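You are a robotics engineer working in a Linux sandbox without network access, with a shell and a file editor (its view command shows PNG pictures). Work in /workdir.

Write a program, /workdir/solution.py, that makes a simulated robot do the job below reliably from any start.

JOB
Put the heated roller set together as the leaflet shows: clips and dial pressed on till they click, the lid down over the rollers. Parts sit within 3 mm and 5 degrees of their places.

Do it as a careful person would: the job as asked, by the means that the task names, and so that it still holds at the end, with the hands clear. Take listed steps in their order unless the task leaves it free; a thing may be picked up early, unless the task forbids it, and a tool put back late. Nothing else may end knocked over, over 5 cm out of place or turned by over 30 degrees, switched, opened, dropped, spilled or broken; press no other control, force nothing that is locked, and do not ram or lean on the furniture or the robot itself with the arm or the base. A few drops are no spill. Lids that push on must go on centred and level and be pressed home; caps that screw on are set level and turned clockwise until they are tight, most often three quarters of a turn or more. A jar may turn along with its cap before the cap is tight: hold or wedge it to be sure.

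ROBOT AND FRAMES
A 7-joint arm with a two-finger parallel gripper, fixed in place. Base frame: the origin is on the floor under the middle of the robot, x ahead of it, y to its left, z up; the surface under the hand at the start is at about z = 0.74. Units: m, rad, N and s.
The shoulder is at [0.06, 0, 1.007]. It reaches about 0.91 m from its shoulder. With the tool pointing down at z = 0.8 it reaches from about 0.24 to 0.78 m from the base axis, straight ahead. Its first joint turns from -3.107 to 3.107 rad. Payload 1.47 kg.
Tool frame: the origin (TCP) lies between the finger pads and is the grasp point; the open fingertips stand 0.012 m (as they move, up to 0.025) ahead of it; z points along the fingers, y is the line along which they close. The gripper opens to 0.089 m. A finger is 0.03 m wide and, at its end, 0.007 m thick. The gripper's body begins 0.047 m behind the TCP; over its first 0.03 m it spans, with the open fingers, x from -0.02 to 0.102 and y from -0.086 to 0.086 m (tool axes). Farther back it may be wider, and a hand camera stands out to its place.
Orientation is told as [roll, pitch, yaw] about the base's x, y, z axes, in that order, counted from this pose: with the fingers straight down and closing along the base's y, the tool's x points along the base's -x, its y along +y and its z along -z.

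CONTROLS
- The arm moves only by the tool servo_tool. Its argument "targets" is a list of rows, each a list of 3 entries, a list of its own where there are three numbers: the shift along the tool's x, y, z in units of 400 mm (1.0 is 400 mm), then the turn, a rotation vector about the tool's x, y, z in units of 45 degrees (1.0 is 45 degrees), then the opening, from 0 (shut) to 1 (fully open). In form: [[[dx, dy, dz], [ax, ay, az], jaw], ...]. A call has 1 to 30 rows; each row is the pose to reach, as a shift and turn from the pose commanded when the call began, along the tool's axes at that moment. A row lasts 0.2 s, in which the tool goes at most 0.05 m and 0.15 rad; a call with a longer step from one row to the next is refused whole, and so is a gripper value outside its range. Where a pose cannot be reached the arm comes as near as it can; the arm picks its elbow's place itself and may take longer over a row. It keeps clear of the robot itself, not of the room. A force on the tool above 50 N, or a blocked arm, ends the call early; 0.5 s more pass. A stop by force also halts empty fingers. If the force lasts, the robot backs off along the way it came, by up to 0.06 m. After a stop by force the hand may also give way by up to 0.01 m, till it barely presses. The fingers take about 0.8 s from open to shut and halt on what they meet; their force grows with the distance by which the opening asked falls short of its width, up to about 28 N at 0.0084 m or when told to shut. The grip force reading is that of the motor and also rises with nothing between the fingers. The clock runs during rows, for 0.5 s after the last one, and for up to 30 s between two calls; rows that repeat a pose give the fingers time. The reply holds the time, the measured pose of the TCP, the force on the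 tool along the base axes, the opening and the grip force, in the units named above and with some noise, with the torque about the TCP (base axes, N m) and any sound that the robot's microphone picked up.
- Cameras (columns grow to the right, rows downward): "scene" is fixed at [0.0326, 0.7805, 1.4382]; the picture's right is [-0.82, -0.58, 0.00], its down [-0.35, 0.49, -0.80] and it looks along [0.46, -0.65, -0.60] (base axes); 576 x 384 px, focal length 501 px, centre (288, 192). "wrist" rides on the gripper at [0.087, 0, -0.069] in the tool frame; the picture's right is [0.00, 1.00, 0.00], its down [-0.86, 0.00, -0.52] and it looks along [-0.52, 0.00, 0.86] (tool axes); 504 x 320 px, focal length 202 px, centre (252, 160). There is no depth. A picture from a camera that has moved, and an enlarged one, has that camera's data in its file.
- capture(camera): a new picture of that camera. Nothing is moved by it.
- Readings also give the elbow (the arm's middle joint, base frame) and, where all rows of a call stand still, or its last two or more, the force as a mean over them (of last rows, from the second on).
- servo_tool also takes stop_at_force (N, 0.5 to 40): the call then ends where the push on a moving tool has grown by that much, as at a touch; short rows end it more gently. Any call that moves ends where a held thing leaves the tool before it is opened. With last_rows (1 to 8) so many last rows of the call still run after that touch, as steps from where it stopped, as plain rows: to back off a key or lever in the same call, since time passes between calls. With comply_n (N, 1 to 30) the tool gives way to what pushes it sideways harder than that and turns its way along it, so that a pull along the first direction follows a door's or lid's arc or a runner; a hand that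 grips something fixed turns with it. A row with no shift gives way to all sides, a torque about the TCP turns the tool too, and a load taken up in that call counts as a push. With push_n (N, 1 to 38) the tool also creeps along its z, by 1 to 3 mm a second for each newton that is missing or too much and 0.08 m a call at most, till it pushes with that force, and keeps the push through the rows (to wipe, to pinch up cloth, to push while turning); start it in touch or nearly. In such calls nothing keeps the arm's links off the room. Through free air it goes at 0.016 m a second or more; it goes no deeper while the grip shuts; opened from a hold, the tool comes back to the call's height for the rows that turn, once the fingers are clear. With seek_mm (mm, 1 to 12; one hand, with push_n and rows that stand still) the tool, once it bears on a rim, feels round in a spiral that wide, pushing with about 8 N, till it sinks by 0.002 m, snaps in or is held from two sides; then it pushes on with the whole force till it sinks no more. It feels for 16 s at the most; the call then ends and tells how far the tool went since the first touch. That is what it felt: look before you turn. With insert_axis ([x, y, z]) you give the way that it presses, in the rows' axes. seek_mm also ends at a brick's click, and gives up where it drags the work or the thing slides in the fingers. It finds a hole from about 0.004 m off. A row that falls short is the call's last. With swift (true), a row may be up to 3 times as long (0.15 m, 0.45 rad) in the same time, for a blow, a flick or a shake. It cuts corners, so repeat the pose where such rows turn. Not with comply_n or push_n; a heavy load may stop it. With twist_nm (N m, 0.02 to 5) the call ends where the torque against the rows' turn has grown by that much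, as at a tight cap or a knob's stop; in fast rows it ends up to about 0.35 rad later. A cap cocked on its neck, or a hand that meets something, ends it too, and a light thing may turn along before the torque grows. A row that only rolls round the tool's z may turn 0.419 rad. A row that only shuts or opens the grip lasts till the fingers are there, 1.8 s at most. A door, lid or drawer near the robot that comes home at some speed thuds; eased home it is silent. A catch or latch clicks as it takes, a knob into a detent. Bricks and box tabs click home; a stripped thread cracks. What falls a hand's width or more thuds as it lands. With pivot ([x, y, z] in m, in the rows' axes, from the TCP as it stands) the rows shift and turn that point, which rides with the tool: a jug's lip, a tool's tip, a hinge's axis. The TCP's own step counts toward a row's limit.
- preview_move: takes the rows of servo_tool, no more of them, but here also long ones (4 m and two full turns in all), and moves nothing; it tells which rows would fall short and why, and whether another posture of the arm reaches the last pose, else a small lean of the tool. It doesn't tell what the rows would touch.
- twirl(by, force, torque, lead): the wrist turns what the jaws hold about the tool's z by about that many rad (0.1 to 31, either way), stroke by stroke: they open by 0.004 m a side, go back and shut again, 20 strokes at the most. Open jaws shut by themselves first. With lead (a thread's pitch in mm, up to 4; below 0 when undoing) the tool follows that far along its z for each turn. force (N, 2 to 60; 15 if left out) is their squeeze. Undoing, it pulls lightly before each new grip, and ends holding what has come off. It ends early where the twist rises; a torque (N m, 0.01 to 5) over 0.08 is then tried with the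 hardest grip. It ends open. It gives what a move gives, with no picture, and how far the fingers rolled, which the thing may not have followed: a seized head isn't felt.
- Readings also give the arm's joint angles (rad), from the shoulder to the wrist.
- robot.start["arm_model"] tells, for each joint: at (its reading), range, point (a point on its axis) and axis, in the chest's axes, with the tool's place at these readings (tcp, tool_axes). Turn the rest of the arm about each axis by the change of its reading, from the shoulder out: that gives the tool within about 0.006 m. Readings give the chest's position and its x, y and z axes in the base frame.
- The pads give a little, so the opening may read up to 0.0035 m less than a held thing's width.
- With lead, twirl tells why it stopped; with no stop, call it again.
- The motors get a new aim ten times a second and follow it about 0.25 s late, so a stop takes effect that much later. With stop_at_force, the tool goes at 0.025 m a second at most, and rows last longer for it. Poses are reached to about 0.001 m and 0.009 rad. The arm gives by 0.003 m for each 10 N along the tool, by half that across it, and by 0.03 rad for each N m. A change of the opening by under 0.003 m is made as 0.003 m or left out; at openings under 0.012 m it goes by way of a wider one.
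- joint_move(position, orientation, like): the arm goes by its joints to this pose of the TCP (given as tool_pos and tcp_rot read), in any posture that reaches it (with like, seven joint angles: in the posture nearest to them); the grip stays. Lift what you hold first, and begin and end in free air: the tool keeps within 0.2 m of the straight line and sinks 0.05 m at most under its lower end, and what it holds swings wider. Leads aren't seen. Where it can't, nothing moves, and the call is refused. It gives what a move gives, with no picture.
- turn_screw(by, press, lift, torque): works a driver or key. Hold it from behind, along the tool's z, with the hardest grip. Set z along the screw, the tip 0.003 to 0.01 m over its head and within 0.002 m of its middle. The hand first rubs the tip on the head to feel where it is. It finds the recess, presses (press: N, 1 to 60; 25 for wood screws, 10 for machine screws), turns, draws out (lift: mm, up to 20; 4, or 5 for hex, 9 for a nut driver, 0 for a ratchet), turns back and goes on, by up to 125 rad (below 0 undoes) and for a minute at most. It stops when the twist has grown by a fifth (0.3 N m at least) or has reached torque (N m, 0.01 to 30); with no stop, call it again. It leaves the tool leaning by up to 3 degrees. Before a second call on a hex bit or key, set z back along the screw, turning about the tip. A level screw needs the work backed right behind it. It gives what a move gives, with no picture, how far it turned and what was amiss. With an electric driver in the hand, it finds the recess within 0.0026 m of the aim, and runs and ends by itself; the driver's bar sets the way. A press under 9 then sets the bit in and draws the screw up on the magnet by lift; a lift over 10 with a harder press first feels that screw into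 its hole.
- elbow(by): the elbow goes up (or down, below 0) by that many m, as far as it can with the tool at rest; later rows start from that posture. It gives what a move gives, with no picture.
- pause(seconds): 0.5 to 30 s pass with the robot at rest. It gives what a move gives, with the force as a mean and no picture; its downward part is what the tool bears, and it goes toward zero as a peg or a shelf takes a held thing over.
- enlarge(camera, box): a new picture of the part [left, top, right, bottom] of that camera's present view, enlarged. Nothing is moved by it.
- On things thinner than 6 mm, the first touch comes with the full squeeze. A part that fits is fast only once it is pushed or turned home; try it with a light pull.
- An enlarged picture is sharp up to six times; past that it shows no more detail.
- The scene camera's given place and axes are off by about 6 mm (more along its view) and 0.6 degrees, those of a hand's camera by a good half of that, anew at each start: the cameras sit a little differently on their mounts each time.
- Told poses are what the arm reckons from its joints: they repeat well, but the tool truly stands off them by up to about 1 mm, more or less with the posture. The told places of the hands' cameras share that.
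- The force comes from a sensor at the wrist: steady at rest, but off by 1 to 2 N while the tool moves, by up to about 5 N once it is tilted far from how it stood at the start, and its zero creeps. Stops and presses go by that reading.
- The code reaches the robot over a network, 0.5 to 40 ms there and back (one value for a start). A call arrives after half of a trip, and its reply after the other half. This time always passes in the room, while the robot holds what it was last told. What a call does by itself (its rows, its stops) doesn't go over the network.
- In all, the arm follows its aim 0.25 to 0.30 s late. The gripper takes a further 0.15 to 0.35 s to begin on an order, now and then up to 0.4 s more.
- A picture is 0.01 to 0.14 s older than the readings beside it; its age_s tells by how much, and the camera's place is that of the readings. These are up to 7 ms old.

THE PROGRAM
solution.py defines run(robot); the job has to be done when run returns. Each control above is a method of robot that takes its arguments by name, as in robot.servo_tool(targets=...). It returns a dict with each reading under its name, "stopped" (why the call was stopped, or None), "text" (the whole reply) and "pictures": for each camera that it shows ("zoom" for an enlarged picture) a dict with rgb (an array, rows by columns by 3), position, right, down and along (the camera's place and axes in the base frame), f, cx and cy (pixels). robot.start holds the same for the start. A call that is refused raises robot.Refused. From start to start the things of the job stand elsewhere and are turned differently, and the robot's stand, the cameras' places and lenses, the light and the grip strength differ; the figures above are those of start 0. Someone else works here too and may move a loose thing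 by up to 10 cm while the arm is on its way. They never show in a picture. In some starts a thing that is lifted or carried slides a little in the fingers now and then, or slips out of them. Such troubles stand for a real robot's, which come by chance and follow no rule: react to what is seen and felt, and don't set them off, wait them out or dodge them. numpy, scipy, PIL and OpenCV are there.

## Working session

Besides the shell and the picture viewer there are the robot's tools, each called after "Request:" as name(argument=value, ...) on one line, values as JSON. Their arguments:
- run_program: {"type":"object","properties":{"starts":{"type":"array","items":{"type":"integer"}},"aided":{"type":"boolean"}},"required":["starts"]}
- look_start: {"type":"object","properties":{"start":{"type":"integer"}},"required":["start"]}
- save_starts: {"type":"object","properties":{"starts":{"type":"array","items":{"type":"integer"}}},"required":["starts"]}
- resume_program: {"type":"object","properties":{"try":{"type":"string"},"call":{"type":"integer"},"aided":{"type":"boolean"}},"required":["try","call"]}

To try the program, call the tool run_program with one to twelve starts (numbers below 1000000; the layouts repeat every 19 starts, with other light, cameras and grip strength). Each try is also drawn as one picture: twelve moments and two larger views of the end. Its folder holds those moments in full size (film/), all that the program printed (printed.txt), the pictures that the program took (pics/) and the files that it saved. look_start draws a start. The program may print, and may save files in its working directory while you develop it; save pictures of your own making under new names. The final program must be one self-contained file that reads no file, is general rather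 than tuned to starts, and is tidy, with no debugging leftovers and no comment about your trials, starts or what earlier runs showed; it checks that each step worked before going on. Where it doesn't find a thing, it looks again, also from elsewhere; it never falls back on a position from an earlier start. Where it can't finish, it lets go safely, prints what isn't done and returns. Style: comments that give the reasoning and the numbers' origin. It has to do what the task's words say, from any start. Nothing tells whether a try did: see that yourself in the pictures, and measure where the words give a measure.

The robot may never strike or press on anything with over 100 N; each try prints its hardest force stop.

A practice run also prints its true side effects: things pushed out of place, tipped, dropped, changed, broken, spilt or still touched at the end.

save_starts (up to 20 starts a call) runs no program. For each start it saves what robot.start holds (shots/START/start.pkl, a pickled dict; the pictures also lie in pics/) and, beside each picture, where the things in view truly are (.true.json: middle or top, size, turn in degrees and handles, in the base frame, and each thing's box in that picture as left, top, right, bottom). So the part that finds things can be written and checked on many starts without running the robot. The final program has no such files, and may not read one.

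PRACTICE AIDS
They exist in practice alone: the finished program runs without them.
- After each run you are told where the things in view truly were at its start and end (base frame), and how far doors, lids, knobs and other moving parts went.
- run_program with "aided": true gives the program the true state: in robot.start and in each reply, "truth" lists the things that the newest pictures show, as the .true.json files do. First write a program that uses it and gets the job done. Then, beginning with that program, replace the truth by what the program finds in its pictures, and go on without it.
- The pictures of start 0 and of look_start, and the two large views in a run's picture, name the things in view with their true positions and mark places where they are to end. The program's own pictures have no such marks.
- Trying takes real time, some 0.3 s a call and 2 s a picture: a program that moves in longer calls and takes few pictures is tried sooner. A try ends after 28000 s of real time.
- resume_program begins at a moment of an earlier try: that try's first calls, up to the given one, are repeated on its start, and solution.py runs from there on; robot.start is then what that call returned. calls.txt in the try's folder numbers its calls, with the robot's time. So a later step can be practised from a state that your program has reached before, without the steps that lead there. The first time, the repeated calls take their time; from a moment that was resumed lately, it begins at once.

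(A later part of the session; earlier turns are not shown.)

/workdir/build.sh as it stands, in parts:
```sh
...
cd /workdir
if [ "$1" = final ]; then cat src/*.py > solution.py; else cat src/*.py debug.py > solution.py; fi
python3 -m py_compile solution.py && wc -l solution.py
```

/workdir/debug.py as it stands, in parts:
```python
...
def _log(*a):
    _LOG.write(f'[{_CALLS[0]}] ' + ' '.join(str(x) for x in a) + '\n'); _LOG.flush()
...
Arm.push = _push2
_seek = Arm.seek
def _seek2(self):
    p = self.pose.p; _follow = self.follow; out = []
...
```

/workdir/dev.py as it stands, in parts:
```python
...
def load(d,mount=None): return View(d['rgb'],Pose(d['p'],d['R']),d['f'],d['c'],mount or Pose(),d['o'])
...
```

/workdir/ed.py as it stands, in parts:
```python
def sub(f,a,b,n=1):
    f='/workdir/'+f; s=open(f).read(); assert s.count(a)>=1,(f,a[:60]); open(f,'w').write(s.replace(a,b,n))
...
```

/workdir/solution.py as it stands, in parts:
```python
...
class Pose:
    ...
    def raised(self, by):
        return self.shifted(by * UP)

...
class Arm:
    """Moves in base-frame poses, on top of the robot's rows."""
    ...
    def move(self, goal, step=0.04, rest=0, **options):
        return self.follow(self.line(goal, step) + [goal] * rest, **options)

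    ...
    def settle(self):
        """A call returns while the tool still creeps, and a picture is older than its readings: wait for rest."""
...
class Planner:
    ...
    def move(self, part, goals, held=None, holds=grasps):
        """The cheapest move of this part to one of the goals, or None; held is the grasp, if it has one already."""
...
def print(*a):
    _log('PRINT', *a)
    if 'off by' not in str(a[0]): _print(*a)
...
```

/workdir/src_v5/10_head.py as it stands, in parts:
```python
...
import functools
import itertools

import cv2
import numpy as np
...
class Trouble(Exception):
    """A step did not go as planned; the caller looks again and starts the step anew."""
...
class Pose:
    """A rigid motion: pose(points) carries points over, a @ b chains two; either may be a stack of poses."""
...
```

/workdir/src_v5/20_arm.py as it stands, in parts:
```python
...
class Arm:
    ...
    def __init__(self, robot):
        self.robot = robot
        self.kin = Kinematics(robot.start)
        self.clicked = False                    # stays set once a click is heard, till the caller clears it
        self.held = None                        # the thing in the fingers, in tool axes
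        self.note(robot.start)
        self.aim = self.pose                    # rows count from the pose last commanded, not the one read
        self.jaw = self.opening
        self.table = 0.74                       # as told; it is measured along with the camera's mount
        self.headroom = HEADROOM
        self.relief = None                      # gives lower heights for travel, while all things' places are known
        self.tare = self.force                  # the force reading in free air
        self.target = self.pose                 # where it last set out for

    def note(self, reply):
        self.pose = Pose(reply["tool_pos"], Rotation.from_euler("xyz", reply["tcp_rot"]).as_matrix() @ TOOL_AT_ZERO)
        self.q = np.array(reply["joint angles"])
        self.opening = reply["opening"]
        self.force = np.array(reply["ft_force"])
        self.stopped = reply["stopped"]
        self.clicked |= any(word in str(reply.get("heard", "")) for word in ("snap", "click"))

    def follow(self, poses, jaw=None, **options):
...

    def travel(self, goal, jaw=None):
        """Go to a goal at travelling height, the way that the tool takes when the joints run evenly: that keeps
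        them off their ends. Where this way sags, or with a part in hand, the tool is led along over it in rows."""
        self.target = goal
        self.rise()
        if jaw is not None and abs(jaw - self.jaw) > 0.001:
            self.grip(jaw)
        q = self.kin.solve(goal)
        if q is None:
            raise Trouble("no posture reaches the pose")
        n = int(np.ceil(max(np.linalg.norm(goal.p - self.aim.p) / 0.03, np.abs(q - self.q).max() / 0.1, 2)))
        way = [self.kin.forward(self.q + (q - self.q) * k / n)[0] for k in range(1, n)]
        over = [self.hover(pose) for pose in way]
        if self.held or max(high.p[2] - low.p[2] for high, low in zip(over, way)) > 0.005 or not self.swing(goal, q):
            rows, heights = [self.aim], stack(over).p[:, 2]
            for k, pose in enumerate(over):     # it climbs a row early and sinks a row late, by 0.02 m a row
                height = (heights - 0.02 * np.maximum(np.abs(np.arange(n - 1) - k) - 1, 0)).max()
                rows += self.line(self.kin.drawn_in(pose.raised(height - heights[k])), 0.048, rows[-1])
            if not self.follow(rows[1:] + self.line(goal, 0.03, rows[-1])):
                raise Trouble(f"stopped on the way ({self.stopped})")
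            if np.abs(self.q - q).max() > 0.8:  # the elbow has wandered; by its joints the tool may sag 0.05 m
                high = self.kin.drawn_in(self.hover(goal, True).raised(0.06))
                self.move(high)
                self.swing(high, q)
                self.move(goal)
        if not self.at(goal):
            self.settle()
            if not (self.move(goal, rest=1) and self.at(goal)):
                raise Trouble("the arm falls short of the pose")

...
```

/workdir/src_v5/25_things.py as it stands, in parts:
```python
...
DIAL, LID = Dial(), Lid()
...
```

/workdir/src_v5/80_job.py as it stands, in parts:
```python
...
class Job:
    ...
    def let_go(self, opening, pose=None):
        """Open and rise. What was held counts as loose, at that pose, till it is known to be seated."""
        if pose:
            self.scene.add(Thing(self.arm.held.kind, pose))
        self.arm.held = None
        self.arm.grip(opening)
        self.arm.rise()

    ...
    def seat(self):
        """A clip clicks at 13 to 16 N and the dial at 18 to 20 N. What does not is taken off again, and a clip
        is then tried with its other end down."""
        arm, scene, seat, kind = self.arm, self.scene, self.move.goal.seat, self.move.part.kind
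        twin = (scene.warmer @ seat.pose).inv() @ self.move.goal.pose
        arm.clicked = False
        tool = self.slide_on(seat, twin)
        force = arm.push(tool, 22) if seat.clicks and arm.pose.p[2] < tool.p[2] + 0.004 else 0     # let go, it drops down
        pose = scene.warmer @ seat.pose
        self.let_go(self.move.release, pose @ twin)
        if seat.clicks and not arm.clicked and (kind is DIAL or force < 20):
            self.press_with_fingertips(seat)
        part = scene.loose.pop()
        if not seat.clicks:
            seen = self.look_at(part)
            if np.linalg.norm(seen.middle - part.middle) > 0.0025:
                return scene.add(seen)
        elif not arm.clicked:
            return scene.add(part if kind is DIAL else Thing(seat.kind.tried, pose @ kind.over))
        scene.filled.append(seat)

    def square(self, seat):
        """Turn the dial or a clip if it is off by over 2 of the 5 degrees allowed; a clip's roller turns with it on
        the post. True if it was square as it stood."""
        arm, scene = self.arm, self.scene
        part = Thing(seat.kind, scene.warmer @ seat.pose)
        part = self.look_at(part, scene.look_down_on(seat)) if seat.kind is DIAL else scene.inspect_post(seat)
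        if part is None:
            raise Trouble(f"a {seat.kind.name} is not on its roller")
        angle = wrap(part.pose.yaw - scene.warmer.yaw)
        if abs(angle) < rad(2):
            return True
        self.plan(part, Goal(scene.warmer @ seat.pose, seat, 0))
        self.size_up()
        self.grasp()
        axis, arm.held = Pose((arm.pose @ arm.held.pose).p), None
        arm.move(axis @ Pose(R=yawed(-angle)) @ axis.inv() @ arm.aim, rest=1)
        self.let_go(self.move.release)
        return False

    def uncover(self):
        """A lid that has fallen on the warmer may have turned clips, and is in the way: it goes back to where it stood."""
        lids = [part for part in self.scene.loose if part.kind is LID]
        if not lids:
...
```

```bash
cd /workdir; cp solution.py solution_dbg.py; cat src/*.py > solution.py; cat >> solution.py <<'E'

def run(robot):
    import pickle
    st = dict(pickle.load(open(sorted(__import__('glob').glob('/workdir/runs/030_start85/m*.pkl'))[0], 'rb'))['start'])
    print('heard at resume:', robot.start.get('heard'), '|', robot.start['text'][-200:].replace('\n', ' '))
    st.update({k: v for k, v in robot.start.items() if k not in ('pictures', 'arm_model', 'chest position', 'chest axes')})
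    class R:
        start = st; Refused = robot.Refused
        def __getattr__(s, n):
            def f(**k):
                r = getattr(robot, n)(**k)
                if r.get('heard'): print('   heard', repr(r['heard']))
                return r
            return f
    arm = Arm(R()); arm.jaw = 0; arm.settle(); z = arm.pose.p[2]; base = arm.aim
    for up in (2, 4, 6, 2, 0, -3, -6, -9, -12, -6, 0, 2, 4, 6, 9, 12):
        arm.move(base.raised(up / 1000), 0.002, rest=2); print(up, round((arm.pose.p[2] - z) * 1000, 1), (arm.force - arm.tare).round(1), arm.stopped)
E
```

```text
(no output)
```

Request:
resume_program(try="030_start85", call=81, aided=true)

```text
start 85: the program ran to its end; ended at 133 s after 17 calls; force stops 0; side effects: hr dial is still touched; picture: runs/031_start85/film.png
truly, at the start (base frame, m): roller warmer middle [0.624, -0.08, 0.786], turned -10.0 degrees; large roller middle [0.512, 0.354, 0.778], turned -77.0 degrees; large roller middle [0.343, 0.184, 0.77], turned -132.0 degrees; large roller middle [0.585, 0.245, 0.778], turned -90.0 degrees; small roller middle [0.379, 0.294, 0.77], turned 23.0 degrees; small roller middle [0.517, 0.147, 0.778], turned -90.0 degrees; small roller middle [0.582, 0.32, 0.778], turned -90.0 degrees; small roller middle [0.723, 0.083, 0.77], turned 128.0 degrees; warmer lid middle [0.7, 0.245, 0.799], turned -90.0 degrees; large roller clip middle [0.556, -0.456, 0.765], turned 136.0 degrees; large roller clip middle [0.516, -0.356, 0.765], turned 95.0 degrees; large roller clip middle [0.671, -0.456, 0.765], turned 177.0 degrees; small roller clip middle [0.333, -0.3, 0.753], turned 73.0 degrees; small roller clip middle [0.662, -0.255, 0.761], turned 90.0 degrees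; small roller clip middle [0.668, -0.332, 0.761], turned -101.0 degrees; small roller clip middle [0.621, -0.25, 0.761], turned 8.0 degrees
truly, at the end (base frame, m): roller warmer middle [0.624, -0.08, 0.786], turned -10.0 degrees; large roller middle [0.512, 0.354, 0.778], turned -77.0 degrees; large roller middle [0.343, 0.184, 0.77], turned -132.0 degrees; large roller middle [0.585, 0.245, 0.778], turned -90.0 degrees; small roller middle [0.379, 0.294, 0.77], turned 23.0 degrees; small roller middle [0.517, 0.147, 0.778], turned -90.0 degrees; small roller middle [0.582, 0.32, 0.778], turned -90.0 degrees; small roller middle [0.723, 0.083, 0.77], turned 128.0 degrees; warmer lid middle [0.7, 0.245, 0.799], turned -90.0 degrees; large roller clip middle [0.556, -0.456, 0.765], turned 136.0 degrees; large roller clip middle [0.516, -0.356, 0.765], turned 95.0 degrees; large roller clip middle [0.671, -0.456, 0.765], turned 177.0 degrees; small roller clip middle [0.333, -0.3, 0.753], turned 73.0 degrees; small roller clip middle [0.662, -0.255, 0.761], turned 90.0 degrees; small roller clip middle [0.668, -0.332, 0.761], turned -101.0 degrees; small roller clip middle [0.621, -0.25, 0.761], turned 8.0 degrees
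heard at resume: pop | lbow: [0.3062, -0.0471, 1.168] joints allow a turn about the tool's z of: [2.094, -4.712] chest position: [0.0, -0.0, 1.0071] chest axes: [[1.0, 0.0, 0.0], [0.0, 1.0, 0.0], [0.0, 0.0, 1.0]] heard: pop
2 2.0 [-0.5  0.7 -1.1] None
4 4.3 [ 0.2  0.2 -0.5] None
6 6.4 [ 0.3  0.  -0.8] None
2 2.8 [ 0.3 -0.2 -0.7] None
0 1.3 [0.2 0.2 0.8] None
-3 1.3 [-3.2  0.9  5.9] None
-6 1.2 [-6.1  1.9 10.1] None
-9 1.1 [-7.8  2.4 13.3] None
-12 1.1 [-10.5   3.1  17.5] None
-6 1.1 [-6.3  1.8 10.5] None
0 1.3 [-0.1  0.1  1.7] None
2 2.2 [ 0.3 -0.2 -0.9] None
4 4.2 [ 0.1 -0.1 -0.8] None
6 6.3 [ 0.2 -0.1 -1.1] None
9 9.6 [ 0.2 -0.1 -0.9] None
12 12.4 [ 0.2  0.1 -0.9] None
```

```bash
cd /workdir; sed -i 's#runs/030_start85#runs/030_start84#; s/for up in (2, 4, 6, 2, 0, -3.*/for up in (0.5, 1, 1.5, 2, 2.5, 3, 4, 5, 6, 7, 8, 10, 12, 14):/' solution.py; tail -3 solution.py | cut -c1-120
```

```text
    arm = Arm(R()); arm.jaw = 0; arm.settle(); z = arm.pose.p[2]; base = arm.aim
    for up in (0.5, 1, 1.5, 2, 2.5, 3, 4, 5, 6, 7, 8, 10, 12, 14):
        arm.move(base.raised(up / 1000), 0.002, rest=2); print(up, round((arm.pose.p[2] - z) * 1000, 1), (arm.force - ar
```

Request:
resume_program(try="030_start84", call=81, aided=true)

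```text
start 84: the program ran to its end; ended at 130 s after 15 calls; force stops 0; side effects: hr dial is still touched; picture: runs/032_start84/film.png
truly, at the start (base frame, m): roller warmer middle [0.684, 0.06, 0.786], turned 161.0 degrees; large roller middle [0.565, 0.44, 0.778], turned -90.0 degrees; large roller middle [0.434, 0.192, 0.77], turned -89.0 degrees; large roller middle [0.635, 0.345, 0.778], turned -90.0 degrees; small roller middle [0.49, 0.39, 0.77], turned -63.0 degrees; small roller middle [0.58, 0.283, 0.778], turned -153.0 degrees; small roller middle [0.638, 0.43, 0.778], turned -60.0 degrees; small roller middle [0.644, 0.246, 0.778], turned 115.0 degrees; warmer lid middle [0.75, 0.345, 0.799], turned -90.0 degrees; large roller clip middle [0.514, -0.239, 0.757], turned -138.0 degrees; large roller clip middle [0.513, -0.362, 0.757], turned 168.0 degrees; large roller clip middle [0.671, -0.237, 0.765], turned 151.0 degrees; small roller clip middle [0.586, -0.282, 0.77], turned -160.0 degrees; small roller clip middle [0.595, -0.153, 0.77], turned -110.0 degrees; small roller clip middle [0.734, -0.291, 0.761], turned -21.0 degrees; small roller clip middle [0.659, -0.175, 0.77], turned -10.0 degrees
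truly, at the end (base frame, m): roller warmer middle [0.685, 0.059, 0.792], turned 161.0 degrees; large roller middle [0.565, 0.44, 0.778], turned -90.0 degrees; large roller middle [0.434, 0.192, 0.77], turned -89.0 degrees; large roller middle [0.635, 0.345, 0.778], turned -90.0 degrees; small roller middle [0.49, 0.39, 0.77], turned -63.0 degrees; small roller middle [0.58, 0.283, 0.778], turned -153.0 degrees; small roller middle [0.638, 0.43, 0.778], turned -60.0 degrees; small roller middle [0.644, 0.246, 0.778], turned 115.0 degrees; warmer lid middle [0.75, 0.345, 0.799], turned -90.0 degrees; large roller clip middle [0.514, -0.239, 0.757], turned -138.0 degrees; large roller clip middle [0.513, -0.362, 0.757], turned 168.0 degrees; large roller clip middle [0.671, -0.237, 0.765], turned 151.0 degrees; small roller clip middle [0.586, -0.282, 0.77], turned -160.0 degrees; small roller clip middle [0.595, -0.153, 0.77], turned -110.0 degrees; small roller clip middle [0.734, -0.291, 0.761], turned -21.0 degrees; small roller clip middle [0.659, -0.175, 0.77], turned -10.0 degrees
heard at resume: None | .415] elbow: [0.2231, 0.1129, 1.2291] joints allow a turn about the tool's z of: [2.443, -4.887] chest position: [-0.0001, -0.0, 1.0071] chest axes: [[1.0, 0.0, 0.0], [0.0, 1.0, 0.0], [0.0, 0.0, 1.0]]
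0.5 0.0 [-0.3 -0.2  0. ] None
1 0.0 [ 0.6  0.4 -2.1] None
1.5 0.0 [ 0.5  0.2 -2.2] None
2 0.0 [ 1.3  0.7 -4.2] None
2.5 0.0 [ 1.3  0.7 -4.1] None
3 0.0 [ 2.2  0.9 -5.8] None
4 0.1 [ 1.2  0.5 -7. ] None
5 1.5 [ 0.3  0.1 -8.8] None
6 3.0 [ 1.3 -0.9 -9.1] None
7 4.3 [ 1.3 -1.1 -9.1] None
8 4.2 [ 1.4 -1.3 -9.2] None
10 6.6 [ 2.5 -3.2 -9.7] None
12 8.4 [  3.3  -4.1 -10.1] None
14 10.5 [  3.1  -4.  -10. ] None
```

```bash
cd /workdir; cat > e1.py <<'E'
from ed import *
sub('src/20_arm.py','''        self.clicked = False                    # stays set once a click is heard, till the caller clears it
''','''        self.clicked = False                    # set by a click; cleared by the pop of a catch that lets go, or by the caller
''')
sub('src/20_arm.py','''        self.clicked |= any(word in str(reply.get("heard", "")) for word in ("snap", "click"))
''','''        for sound in re.findall("snap|click|pop", str(reply.get("heard"))):
            self.clicked = sound != "pop"
''')
sub('src/20_arm.py','''    def travel(self, goal, jaw=None):''','''    def is_fast(self):
        """Whether what is held stays down under a light pull: 2.5 mm of the arm's give are about 4 N."""
        rest = Pose((*self.aim.p[:2], self.pose.p[2]), self.aim.R)
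        self.move(rest.raised(0.0025), rest=2)
        stayed = self.pose.p[2] < rest.p[2] + 0.0012
        self.move(rest)
        return stayed

    def travel(self, goal, jaw=None):''')
sub('src/80_job.py','''        pose = scene.warmer @ seat.pose
        self.let_go(self.move.release, pose @ twin)
''','''        if kind is DIAL and arm.clicked:        # a clip cannot be tried so, as its roller sits loosely
            arm.clicked = arm.is_fast() and arm.clicked
        pose = scene.warmer @ seat.pose
        self.let_go(self.move.release, pose @ twin)
''')
sub('src/80_job.py','''        axis, arm.held = Pose((arm.pose @ arm.held.pose).p), None
''','''        axis, arm.held, arm.clicked = Pose((arm.pose @ arm.held.pose).p), None, True
''')
sub('src/80_job.py','''        self.let_go(self.move.release)
        return False
''','''        self.let_go(self.move.release)
        if not arm.clicked:
            scene.filled.remove(seat)
            raise Trouble(f"the {seat.kind.name} has come loose")
        return False
''')
sub('src/10_head.py','import itertools\n','import itertools\nimport re\n')
sub('debug.py','_seek = Arm.seek\n','''_fast = Arm.is_fast
def _fast2(self):
    z = self.pose.p[2]; _follow = self.follow; out = []
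    def f(*a, **k):
        r = _follow(*a, **k); out.append(f'{(self.pose.p[2] - z) * 1000:.1f}/{(self.force - self.tare)[2]:.0f}'); return r
    self.follow = f
    try: r = _fast(self)
    finally: del self.follow
    _log('  PULL', r, *out); return r
Arm.is_fast = _fast2
_seek = Arm.seek
''')
E
python3 e1.py; ./build.sh; cat src/10_head.py src/20_arm.py | sed -n '1,150p'
```

```text
2310 solution.py
"""Put the heated roller set together as its leaflet shows."""
import collections
import copy
import functools
import itertools
import re

import cv2
import numpy as np
from scipy.optimize import least_squares
from scipy.spatial.transform import Rotation

rad = np.radians
UP = np.array([0.0, 0.0, 1.0])


class Trouble(Exception):
    """A step did not go as planned; the caller looks again and starts the step anew."""


# ---------------------------------------------------------------- poses

def unit(v):
    return v / np.maximum(np.linalg.norm(v, axis=-1, keepdims=True), 1e-12)


def turn(v):
    """Rotation matrix of a rotation vector."""
    x, y, z = v
    a = np.sqrt(x * x + y * y + z * z)
    if a < 1e-12:
        return np.eye(3)
    K = np.array([[0, -z, y], [z, 0, -x], [-y, x, 0]]) / a
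    return np.eye(3) + np.sin(a) * K + (1 - np.cos(a)) * K @ K


def turn_of(R):
    return Rotation.from_matrix(R).as_rotvec()


def yawed(a):
    return turn((0, 0, a))


def wrap(a):
    return (a + np.pi) % (2 * np.pi) - np.pi


class Pose:
    """A rigid motion: pose(points) carries points over, a @ b chains two; either may be a stack of poses."""

    def __init__(self, p=(0, 0, 0), R=None):
        self.p = np.array(p, float)
        self.R = np.eye(3) if R is None else R

    def __call__(self, points):
        return np.asarray(points) @ self.R.T + self.p

    def __matmul__(self, other):
        return Pose(self.p + (self.R @ other.p[..., None])[..., 0], self.R @ other.R)

    def inv(self):
        return Pose(-self.R.T @ self.p, self.R.T)

    def local(self, points):
        return (np.asarray(points) - self.p) @ self.R

    def shifted(self, by):
        return Pose(self.p + by, self.R)

    def raised(self, by):
        return self.shifted(by * UP)

    @property
    def yaw(self):
        return np.arctan2(self.R[..., 1, 0], self.R[..., 0, 0])


def stack(poses):
    return Pose(np.reshape([pose.p for pose in poses], (-1, 3)), np.reshape([pose.R for pose in poses], (-1, 3, 3)))


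def tool_axes(azimuth, lean):
    """The tool with its camera toward the azimuth, the fingers leaning that way (camera on top) by lean."""
    return yawed(azimuth) @ turn((0, -lean, 0)) @ np.diag([1.0, -1.0, -1.0])


# ---------------------------------------------------------------- the arm

FULL_OPENING = 0.089
HEADROOM = 0.125                                # the tallest thing, the lid on its board, is 0.110 m high
TOOL_AT_ZERO = np.diag([-1.0, 1.0, -1.0])       # the tool's axes at roll = pitch = yaw = 0
CAMERA = Pose((0.087, 0, -0.069),               # the hand camera on the tool: columns right, down, along
              np.array([[0, -0.8544, -0.5196], [1, 0, 0], [0, -0.5196, 0.8544]]))
LOOK_DOWN = np.arctan2(0.5196, 0.8544)          # the lean at which that camera looks straight down


class Kinematics:
    """The arm model that the robot gives at the start."""

    def __init__(self, start):
        model = start["arm_model"]
        chest = Pose(start["chest position"], np.array(start["chest axes"]).T)
        self.at = np.array(model["at"])
        self.low, self.high = np.array(model["range"]).T
        self.points = chest(model["point"])
        self.axes = unit(np.array(model["axis"]) @ chest.R.T)
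        self.tool = chest @ Pose(model["tcp"], Rotation.from_matrix(np.array(model["tool_axes"]).T).as_matrix())
        self.shoulder = self.points[1]

    def forward(self, q):
        """The tool's pose, and a point on each joint's axis with that axis."""
        R, t = np.eye(3), np.zeros(3)
        points, axes = np.empty((7, 3)), np.empty((7, 3))
        for i in range(7):
            points[i], axes[i] = R @ self.points[i] + t, R @ self.axes[i]
            R = R @ turn(self.axes[i] * (q[i] - self.at[i]))
            t = points[i] - R @ self.points[i]
        return Pose(t, R) @ self.tool, points, axes

    def wrist(self, tool):
        """The point of the tool's axis, 0.247 m behind the TCP, that the last joint turns in; from the shoulder."""
        return tool.p - 0.247 * tool.R[..., 2] - self.shoulder

    def stretch(self, tool):
        """Least distance from the shoulder to the wrist joint, which lies 0.076 m aside of that point."""
        wrist = self.wrist(tool)
        along = (wrist * tool.R[..., 2]).sum(-1)
        return np.hypot(np.sqrt(np.abs((wrist ** 2).sum(-1) - along ** 2)) - 0.076, along)

    def reaches(self, tool):
        """Upper arm and forearm add up to 0.649 m; the elbow is kept from locking and from folding up."""
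        return np.abs(self.stretch(tool) - 0.428) < 0.208

    def drawn_in(self, tool):
        """The pose, moved level toward the shoulder as far as it takes to bring it within reach."""
        while self.stretch(tool) > 0.642:
            tool = tool.shifted(-0.002 * unit(self.wrist(tool) * (1, 1, 0)))
        return tool

    def solve(self, tool, spare=0.2):
        """Joint angles for a tool pose, with the elbow up and so many rad to spare at the joints' ends; or None."""
        if self.stretch(tool) > 0.643:
            return None
        wrist = self.wrist(tool)
        q = np.array([np.arctan2(wrist[1], wrist[0]), 0.2, 0, 1.8, 0, 1.2, 0])
        q[6] = np.clip(turn_of(self.forward(q)[0].R.T @ tool.R)[2], -2.7, 2.7)
        for step in range(70):
            now, points, axes = self.forward(q)
            miss = np.r_[tool.p - now.p, 0.3 * turn_of(tool.R @ now.R.T)]
```

```bash
cd /workdir; sed -n '1,/^class Lid/p' src/25_things.py; sed -n '/^class Dial/,/^class Thing/p' src/25_things.py; cat src/30_view.py; sed -n '1,/^def fit/p' src/40_fit.py
```

```text
# ---------------------------------------------------------------- the things, as measured in close pictures
# A part's frame has its origin in the middle of its foot and z up its axis. A clip's gap faces its -y, the
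# dial's pointer its +y. The warmer's origin lies on the table under the middle of its plate, with +y toward
# its back. The leaflet has gaps to the front and the pointer to the back: every part takes the warmer's yaw.

BOARD_HALVES = ((0.155, 0.135), (0.11, 0.135))  # the two boards that most of the parts lie on
BOARD, RIM = 0.008, 0.002                       # their thickness, and what their rim adds
DECK, PLATE, POST_TOP = 0.038, 0.046, 0.092     # heights on the warmer
PLATE_HALF = (0.117, 0.066)
PLATE_BOX = ((-0.117, -0.066, 0), (0.117, 0.066, PLATE))
POSTS = [(x, 0.034, 0.011) for x in (-0.078, 0, 0.078)] + [(x, -0.034, 0.008) for x in (-0.087, -0.029, 0.029, 0.087)]
BODY = ((-0.125, -0.118, 0), (0.125, 0.073, DECK))
SPINDLE = np.array([0.085, -0.094, DECK])
SPINDLE_LENGTH = 0.009
DOTS = np.array([SPINDLE + (-0.0167 * np.sin(a), 0.0167 * np.cos(a), 0.0006) for a in rad(40) * np.arange(-3, 4)])
FLANGE = 0.004                                  # a roller's foot, on which its clip comes to rest
HALF_GAP = rad(51)
LID_HALF, LID_TOP = (0.121, 0.070), 0.080
SPACING = 0.002                                 # between the points of an outline


def arc(radius, z, half=np.pi, at=(0, 0)):
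    """Points and tangents of a circle, or of the part within half of the +y direction."""
    n = max(12, int(2 * half * radius / SPACING))
    a = half * (2 * (np.arange(n) + 0.5) / n - 1)
    points = np.c_[at[0] + radius * np.sin(a), at[1] + radius * np.cos(a), np.full(n, z)]
    return np.hstack([points, np.c_[np.cos(a), -np.sin(a), np.zeros(n)]])


def segment(a, b, spacing=SPACING):
    a, b = np.array(a, float), np.array(b, float)
    n = max(2, int(np.linalg.norm(b - a) / spacing))
    return np.hstack([a + (b - a) * (np.arange(n)[:, None] + 0.5) / n, np.tile(unit(b - a), (n, 1))])


def rectangle(half, z):
    """A level rectangle's sides, without the rounded corners."""
    x, y = half
    return np.vstack([segment((-x + 0.005, s * y, z), (x - 0.005, s * y, z), 0.004) for s in (-1, 1)]
                     + [segment((s * x, -y + 0.005, z), (s * x, y - 0.005, z), 0.004) for s in (-1, 1)])


def ring(radius, z, n=24):
    a = np.arange(n) * 2 * np.pi / n
    return np.c_[radius * np.cos(a), radius * np.sin(a), np.full(n, z)]


def box_corners(low, high):
    return np.array(list(itertools.product(*zip(low, high))), float)


def box_distance(points, low, high):
    d = np.maximum(np.asarray(low) - points, points - np.asarray(high))
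    x, y, z = np.moveaxis(d, -1, 0)
    return np.linalg.norm(np.maximum(d, 0), axis=-1) + np.minimum(np.maximum(np.maximum(x, y), z), 0)


def cylinder_distance(points, radius, z0, z1):
    out = np.hypot(points[..., 0], points[..., 1]) - radius
    over = np.maximum(z0 - points[..., 2], points[..., 2] - z1)
    return np.hypot(np.maximum(out, 0), np.maximum(over, 0)) + np.minimum(np.maximum(out, over), 0)


def through_tube(points, eye, radius):
    """Where the lines from the points (0) to the eye (1) enter and leave an endless tube round z."""
    d = eye - points
    a = np.maximum((d[:, :2] ** 2).sum(1), 1e-12)
    b = (points[:, :2] * d[:, :2]).sum(1)
    root = b * b - a * ((points[:, :2] ** 2).sum(1) - radius ** 2)
    half = np.sqrt(np.maximum(root, 0))
    return np.where(root > 0, (-b - half) / a, 9), np.where(root > 0, (-b + half) / a, 9)


def through_slab(start, end, low, high):
    d = np.where(np.abs(end - start) < 1e-9, 1e-9, end - start)
    a, b = (low - start) / d, (high - start) / d
    return np.minimum(a, b), np.maximum(a, b)


class Kind:
    """A shape turned about z: solids (radius, from z, to z), with the edges that show on it."""
    colour = None
    wall = (0, 0)                               # the stretch of z that fingers can hold
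    half_arc = np.pi
    twins = [Pose()]                            # the ways to turn it that serve as well

    def __init__(self, name, solids, edges):
        self.name, self.solids, self.edges = name, solids, np.vstack(edges)
        self.radius = solids[0][0] if solids else 0
        self.height = max([s[2] for s in solids], default=0)
        self.extent = np.hypot(self.radius + 0.003, self.height / 2)       # no point lies farther from the middle
        self.pieces = [np.vstack([ring(r, a), ring(r, b)]) for r, a, b in solids]
        self.over = Pose((0, 0, self.height), turn((0, np.pi, 0)))          # turns it end for end

    def corners(self):
        """Points whose hull holds all of it."""
        return np.vstack(self.pieces)

    def outline(self, eye):
        """Edges as rows of point and tangent, with the two lines where the wall turns away from the eye."""
        rows = [self.edges]
        distance = np.hypot(eye[0], eye[1])
        if self.wall[1] and distance > self.radius * 1.5:
            for side in (-1, 1):
                a = wrap(np.arctan2(eye[0], eye[1]) + side * np.arccos(self.radius / distance))
                if abs(a) <= self.half_arc:
                    x, y = self.radius * np.sin(a), self.radius * np.cos(a)
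                    rows.append(segment((x, y, self.wall[0]), (x, y, self.wall[1])))
        return np.vstack(rows)

    def hides(self, points, eye):
        """Which points it hides from the eye; it counts as 0.2 mm smaller, so as not to hide its own skin."""
        hidden = np.zeros(len(points), bool)
        for radius, z0, z1 in self.solids:
            a, b = through_tube(points, eye, radius - 0.0002)
            c, d = through_slab(points[:, 2], eye[2], z0 + 0.0002, z1 - 0.0002)
            hidden |= np.maximum(np.maximum(a, c), 0) < np.minimum(np.minimum(b, d), 1)
        return hidden

    def distance(self, points):
        return np.min([cylinder_distance(points, *solid) for solid in self.solids], 0)


class Roller(Kind):
    def __init__(self, name, radius, disc, colour):
        super().__init__(name, [(radius, 0, 0.058), (radius - 0.002, 0, 0.060), (radius + 0.003, 0, FLANGE)],
                         [arc(disc, 0.060), arc(radius - 0.002, 0.060), arc(radius, 0.058), arc(radius, FLANGE)])
        self.colour, self.wall = colour, (FLANGE, 0.058)
        self.pieces = [np.vstack([ring(radius, FLANGE), ring(radius, 0.058), ring(radius - 0.002, 0.060)])]
        self.corners = np.vstack(self.pieces + [ring(radius + 0.003, 0)])
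        self.twins = [Pose(R=yawed(a)) for a in rad(np.arange(0, 360, 15))]
        self.disc = ring(disc, 0.060)           # white, so it is no part of the coloured silhouette
        self.crown = ring((disc + radius) / 2, 0.059)       # the coloured ring round it


class Clip(Kind):
    """Its two ends look alike, but it clicks with only one of them down. Till one end has been tried, either will
    do; after that the clip is of the kind .tried, whose frame has the other end for its foot."""

    def __init__(self, name, radius, colour):
        length, inner = 0.044, radius - 0.0026
        self.half_arc = half = np.pi - HALF_GAP
        lips = [(s * r * np.sin(half), r * np.cos(half)) for s in (-1, 1) for r in (inner, radius)]
        super().__init__(name, [(radius, 0, length)],
                         [arc(r, z, half) for r in (inner, radius) for z in (0, length)]
                         + [segment((x, y, 0), (x, y, length)) for x, y in lips])
        self.colour, self.wall = colour, (0, length)
        a = np.linspace(-half, half, 13)
        self.pieces = [np.array([(r * np.sin(b), r * np.cos(b), z) for b in a[k:k + 2] for r in (inner, radius)
                                 for z in (0, length)]) for k in range(12)]
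        self.tried = copy.copy(self)
        self.twins = [Pose(), self.over]

    def hides(self, points, eye):
        hidden = np.zeros(len(points), bool)
        for radius in (self.radius - 0.0004, self.radius - 0.0022):
            for t in through_tube(points, eye, radius):
                x, y, z = (points + t[:, None] * (eye - points)).T
                hidden |= ((t > 0) & (t < 1) & (z > 0.0002) & (z < self.height - 0.0002)
                           & (np.abs(np.arctan2(x, y)) < self.half_arc - 0.02))
        return hidden

    def distance(self, points):
        return np.maximum(super().distance(points), -self.radius * np.cos(HALF_GAP) - points[..., 1])


class Lid(Kind):
class Dial(Kind):
    def __init__(self):
        super().__init__("dial", [(0.013, 0, 0.0165), (0.0115, 0, 0.018)],
                         [arc(0.0115, 0.018), arc(0.013, 0.0165), arc(0.013, 0), arc(0.0035, 0)]
                         + [segment((x, 0.0035, 0.0182), (x, 0.0105, 0.0182), 0.0007) for x in (-0.0006, 0.0006)])
        self.wall = (0, 0.0165)


class Warmer(Kind):
    """The base with its posts, and with the parts that sit on it (things in its own frame)."""

    def __init__(self, fitted=()):
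        super().__init__("warmer", [], [rectangle(PLATE_HALF, PLATE - 0.0005)])
        self.pieces = [box_corners(*BODY), box_corners(*PLATE_BOX)]
        self.members = list(fitted)
        for x, y, r in POSTS:
            post = Kind("post", [(r, PLATE, POST_TOP - 0.002), (r - 0.002, PLATE, POST_TOP)], [arc(r - 0.002, POST_TOP)])
            self.members.append(Thing(post, Pose((x, y, 0))))

    def outline(self, eye):
        rows = [self.edges]
        for thing in self.members:
            own = thing.kind.outline(thing.pose.local(eye))
            rows.append(np.hstack([thing.pose(own[:, :3]), own[:, 3:] @ thing.pose.R.T]))
        return np.vstack(rows)

    def hides(self, points, eye):
        enter, leave = through_slab(points, eye, *np.array(BODY))
        body = np.maximum(enter.max(1), 0.001) < np.minimum(leave.min(1), 1)
        return np.any([body] + [thing.hides(points, eye) for thing in self.members], 0)

    def distance(self, points):
        return np.min([box_distance(points, *BODY), box_distance(points, *PLATE_BOX)]
                      + [thing.distance(points) for thing in self.members], 0)


DIAL, LID = Dial(), Lid()
LARGE_ROLLER = Roller("large roller", 0.018, 0.011, "purple")
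SMALL_ROLLER = Roller("small roller", 0.013, 0.008, "pink")
LARGE_CLIP = Clip("large clip", 0.0209, "purple")
SMALL_CLIP = Clip("small clip", 0.0159, "pink")


class Seat:
    """Where a part belongs, in the warmer's frame. It meets its post, spindle or roller at the height mouth."""

    def __init__(self, kind, at, mouth, clicks=False):
        self.kind, self.pose, self.mouth, self.clicks = kind, Pose(at), mouth, clicks

    def takes(self, kind):
        return kind.name == self.kind.name


STEPS = [[Seat(DIAL, SPINDLE + 0.001 * UP, DECK + SPINDLE_LENGTH, True)],       # in the leaflet's order
         [Seat(LARGE_ROLLER if y > 0 else SMALL_ROLLER, (x, y, PLATE), POST_TOP) for x, y, _ in POSTS],
         [Seat(LARGE_CLIP if y > 0 else SMALL_CLIP, (x, y, PLATE + FLANGE), PLATE + 0.060, True) for x, y, _ in POSTS],
         [Seat(LID, (0, 0, DECK), PLATE + 0.060)]]
_, ROLLER_SEATS, CLIP_SEATS, _ = STEPS


class Thing:


# ---------------------------------------------------------------- pictures

def sample(image, pixels, how=cv2.INTER_LINEAR):
    """The image at an array of pixels; 0 outside of it."""
    pixels = np.asarray(pixels, np.float32)
    flat = pixels.reshape(-1, 2)
    rows = np.zeros((-(-len(flat) // 1000) or 1, 1000, 2), np.float32)
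    rows.reshape(-1, 2)[:len(flat)] = np.clip(flat, -100, 10000)
    out = cv2.remap(image, rows, None, how)
    return out.reshape((-1,) + image.shape[2:])[:len(flat)].reshape(pixels.shape[:-1] + image.shape[2:])


def fill(mask, pixels, value):
    """Fill the convex hull of the pixels."""
    cv2.fillConvexPoly(mask, cv2.convexHull(np.round(np.clip(pixels, -20000, 20000) * 16).astype(np.int32)), value, shift=4)


def grow(mask, pixels):
    size = 2 * int(round(pixels)) + 1
    return cv2.dilate(mask.astype(np.uint8), cv2.getStructuringElement(cv2.MORPH_ELLIPSE, (size, size)))


def contrast(change):
    """The size of a change of colour. Hue counts double: shadows have none."""
    grey = change.mean(-1, keepdims=True)
    return np.sqrt(grey[..., 0] ** 2 + 4 * ((change - grey) ** 2).sum(-1))


class View:
    """A picture with its camera. Pixel coordinates are array indices."""

    def __init__(self, rgb, told, f, centre, mount, opening):
        self.rgb, self.told, self.f, self.centre, self.opening = rgb, told, f, np.array(centre), opening
        self.size = np.array(rgb.shape[1::-1])
        self.tool = told @ CAMERA.inv()
        self.smooth = cv2.GaussianBlur(rgb.astype(np.float32), (0, 0), 0.7)
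        logs = np.log(self.smooth + 10)         # the 10 keeps the grain of dark places from counting as colour
        self.chroma = logs[..., ::2] - logs[..., 1:2]       # red and blue, each against green
        self.grain = np.median(contrast(self.smooth[::4, 2::4] - self.smooth[::4, :-2:4])) * 0.8
        self.remount(mount)

    def remount(self, mount):
        """Set the camera's true place, and mark the pixels that the hand leaves open."""
        self.camera = self.told @ mount
        hand = np.zeros(self.rgb.shape[:2], np.uint8)
        for box in finger_boxes(self.opening) + [((-0.024, -0.051, -0.056), PALM[1])]:
            fill(hand, self.project(self.tool(box_corners(*box))), 1)
        self.open = grow(hand, 0.0007 * self.scale(self.tool.p)) == 0

    def project(self, points):
        d = self.camera.local(points)
        return self.centre + self.f * d[..., :2] / np.maximum(d[..., 2:], 1e-3)

    def onto(self, pixels, z):
        """Where the pixels' rays meet the level z."""
        xy = (np.asarray(pixels, float) - self.centre) / self.f
        rays = np.concatenate([xy, np.ones_like(xy[..., :1])], -1) @ self.camera.R.T
        return self.camera.p + rays * (z - self.camera.p[2]) / np.minimum(rays[..., 2:], -1e-3)

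    def inside(self, pixels, rim=0):
        return ((pixels >= rim) & (pixels <= self.size - 1 - rim)).all(-1)

    def sees(self, pixels):
        return sample(self.open.astype(np.uint8), pixels, cv2.INTER_NEAREST) > 0

    def scale(self, point):
        """Pixels to a metre at that point."""
        return self.f / max(self.camera.local(point)[2], 1e-3)


def stitch(tiles):
    """Join two rows of two tiles. Each has an exposure of its own, so they are matched along the seams."""
    (a, b), (c, d) = [[t.astype(np.float32) + 1 for t in row] for row in tiles]

    def ratio(one, other):
        return np.median(one.mean(0) / other.mean(0), axis=0)

    b *= ratio(a[:, -2:].swapaxes(0, 1), b[:, :2].swapaxes(0, 1))
    c *= ratio(a[-2:], c[:2])
    d *= np.sqrt(ratio(b[-2:], d[:2]) * ratio(c[:, -2:].swapaxes(0, 1), d[:, :2].swapaxes(0, 1)))
    return np.vstack([np.hstack([a, b]), np.hstack([c, d])]) - 1


class Eye:
    """The hand camera."""

    def __init__(self, arm):
        self.arm = arm
        self.mount = Pose()                     # how the camera truly sits, from where it is told to
        first = arm.robot.start["pictures"]["wrist"]
        self.f, self.centre = first["f"], np.array([first["cx"], first["cy"]])
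        self.size = np.array(first["rgb"].shape[1::-1])

    def view(self, rgb, picture):
        axes = Rotation.from_matrix(np.array([picture["right"], picture["down"], picture["along"]]).T).as_matrix()
        return View(rgb, Pose(picture["position"], axes), picture["f"], (picture["cx"] - 0.5, picture["cy"] - 0.5),
                    self.mount, self.arm.opening)

    def enlarged(self, corner, size):
        box = [int(v) for v in np.r_[corner, corner + size]]
        return self.arm.robot.enlarge(camera="wrist", box=box)["pictures"]["zoom"]

    def doubled(self):
        """The whole field at twice the resolution, from four enlargements."""
        self.arm.settle()
        half = self.size // 2
        tiles = [[self.enlarged(half * (i, j), half) for i in (0, 1)] for j in (0, 1)]
        return self.view(stitch([[t["rgb"] for t in row] for row in tiles]), tiles[0][0])

    def close(self, points):
        """The largest enlargement (sharp up to six times) that holds the points."""
        self.arm.settle()
        d = (self.arm.pose @ CAMERA @ self.mount).local(points)
        pixels = np.clip(self.centre + self.f * d[:, :2] / np.maximum(d[:, 2:], 1e-3), 0, self.size)
        low, high = pixels.min(0), pixels.max(0)
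        size = np.round(self.size * np.clip(((high - low) / self.size).max(), 1 / 6, 1))
        picture = self.enlarged(np.round(np.clip((low + high - size) / 2, 0, self.size - size)), size)
        return self.view(picture["rgb"], picture)


def cube(centre, half):
    return np.asarray(centre) + np.array(list(itertools.product((-1, 1), repeat=3))) * half


# ---------------------------------------------------------------- fitting shapes to pictures

def colour_masks(view, white):
    """Pink and purple pixels. Against the warmer's white plate, red + 0.6 blue (each the log of its share of
    green) is about 0 on wood, boards and greys in warm or cool light, 0.24 on the pale pink clips and more on
    the other parts; purple has more blue than red, pink less."""
    red, blue = np.moveaxis(view.chroma - white, -1, 0)
    tint = red + 0.6 * blue
    coloured = (tint > 0.125) & (red > 0.06) & (view.smooth.max(-1) > 28) & view.open
    purple = blue - red > 0.06
    return {"pink": coloured & ~purple, "purple": coloured & purple, "tint": tint}


def silhouette(thing, view, corner=(0, 0), size=None):
    """The thing's mask in the view, or in a window of it; of a roller, the coloured part."""
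    mask = np.zeros((view.size if size is None else size)[::-1], np.uint8)
    for piece in thing.kind.pieces:
        fill(mask, view.project(thing.pose(piece)) - corner, 1)
    if isinstance(thing.kind, Roller) and thing.pose.local(view.camera.p)[2] > thing.kind.height:
        fill(mask, view.project(thing.pose(thing.kind.disc)) - corner, 0)
    return mask


def visible_outline(thing, view, others=()):
    """The outline's points that the view shows: in the thing's frame, as pixels, and their normals."""
    eye = view.camera.p
    rows = thing.kind.outline(thing.pose.local(eye))
    points = thing.pose(rows[:, :3])
    pixels = view.project(points)
    keep = view.sees(pixels) & view.inside(pixels, 3) & ~thing.hides(points, eye)
    for other in others:
        keep &= ~other.hides(points, eye)
    along = unit(view.project(points + 1e-4 * rows[:, 3:] @ thing.pose.R.T) - pixels)
    return rows[keep, :3], pixels[keep], along[keep, ::-1] * (-1, 1)


def edge_strength(view, pixels, normals, offsets):
    """Contrast across the line at these offsets along each normal; 1 is the least that counts as an edge."""
    steps = np.r_[offsets[0] - 1, offsets[0] - 0.5, offsets, offsets[-1] + 0.5, offsets[-1] + 1]
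    where = pixels[:, None] + steps[None, :, None] * normals[:, None]
    aside = (normals[:, ::-1] * (-1, 1))[:, None]
    profile = sum(sample(view.smooth, where + k * aside) for k in (-2, -1, 0, 1, 2)) / 5
    least = np.maximum(0.025 * (profile.mean((1, 2))[:, None] + 40), 2 * view.grain)
    return contrast(profile[:, 4:] - profile[:, :-4]) / least


def find_edges(view, pixels, normals, reach):
    """For each pixel the offset of the likeliest edge within reach along its normal, and whether there is one."""
    n = int(np.ceil(reach * 2)) + 1
    offsets = np.arange(-n, n + 1) / 2
    strength = edge_strength(view, pixels, normals, offsets)
    before, here, after = strength[:, :-2], strength[:, 1:-1], strength[:, 2:]
    tops = np.where((here >= before) & (here >= after) & (here > 1), here, 0)
    best = (np.sqrt(tops) * np.exp(-0.5 * (offsets[1:-1] / reach) ** 2)).argmax(1)
    a, b, c, found = (x[np.arange(len(best)), best] for x in (before, here, after, tops))
    return offsets[1:-1][best] + 0.25 * (a - c) / np.minimum(a - 2 * b + c, -1e-9), found > 0


def find_borders(thing, view, mask, pixels, normals, reach):
    """Like find_edges, but only where the silhouette ends, and in a colour mask: slower to mislead."""
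    own = silhouette(thing, view)
    step = max(1.5, 0.0008 * view.scale(thing.middle))
    side = (sample(own, pixels - step * normals, cv2.INTER_NEAREST).astype(int)
            - sample(own, pixels + step * normals, cv2.INTER_NEAREST))
    offsets = np.arange(-int(reach) - 2, int(reach) + 3)
    where = pixels[:, None] + offsets[None, :, None] * normals[:, None]
    profile = sample(mask.astype(np.float32), where)
    fall = (profile[:, :-2] - profile[:, 2:]) * side[:, None] * view.sees(where[:, 2:]) * view.sees(where[:, :-2])
    best = (fall * np.exp(-0.5 * (offsets[1:-1] / reach) ** 2)).argmax(1)
    return offsets[1:-1][best].astype(float), fall[np.arange(len(best)), best] > 0.6


def fit(thing, views, spread, reaches, others=(), masks=None, axes=np.eye(3), expected=None):
```

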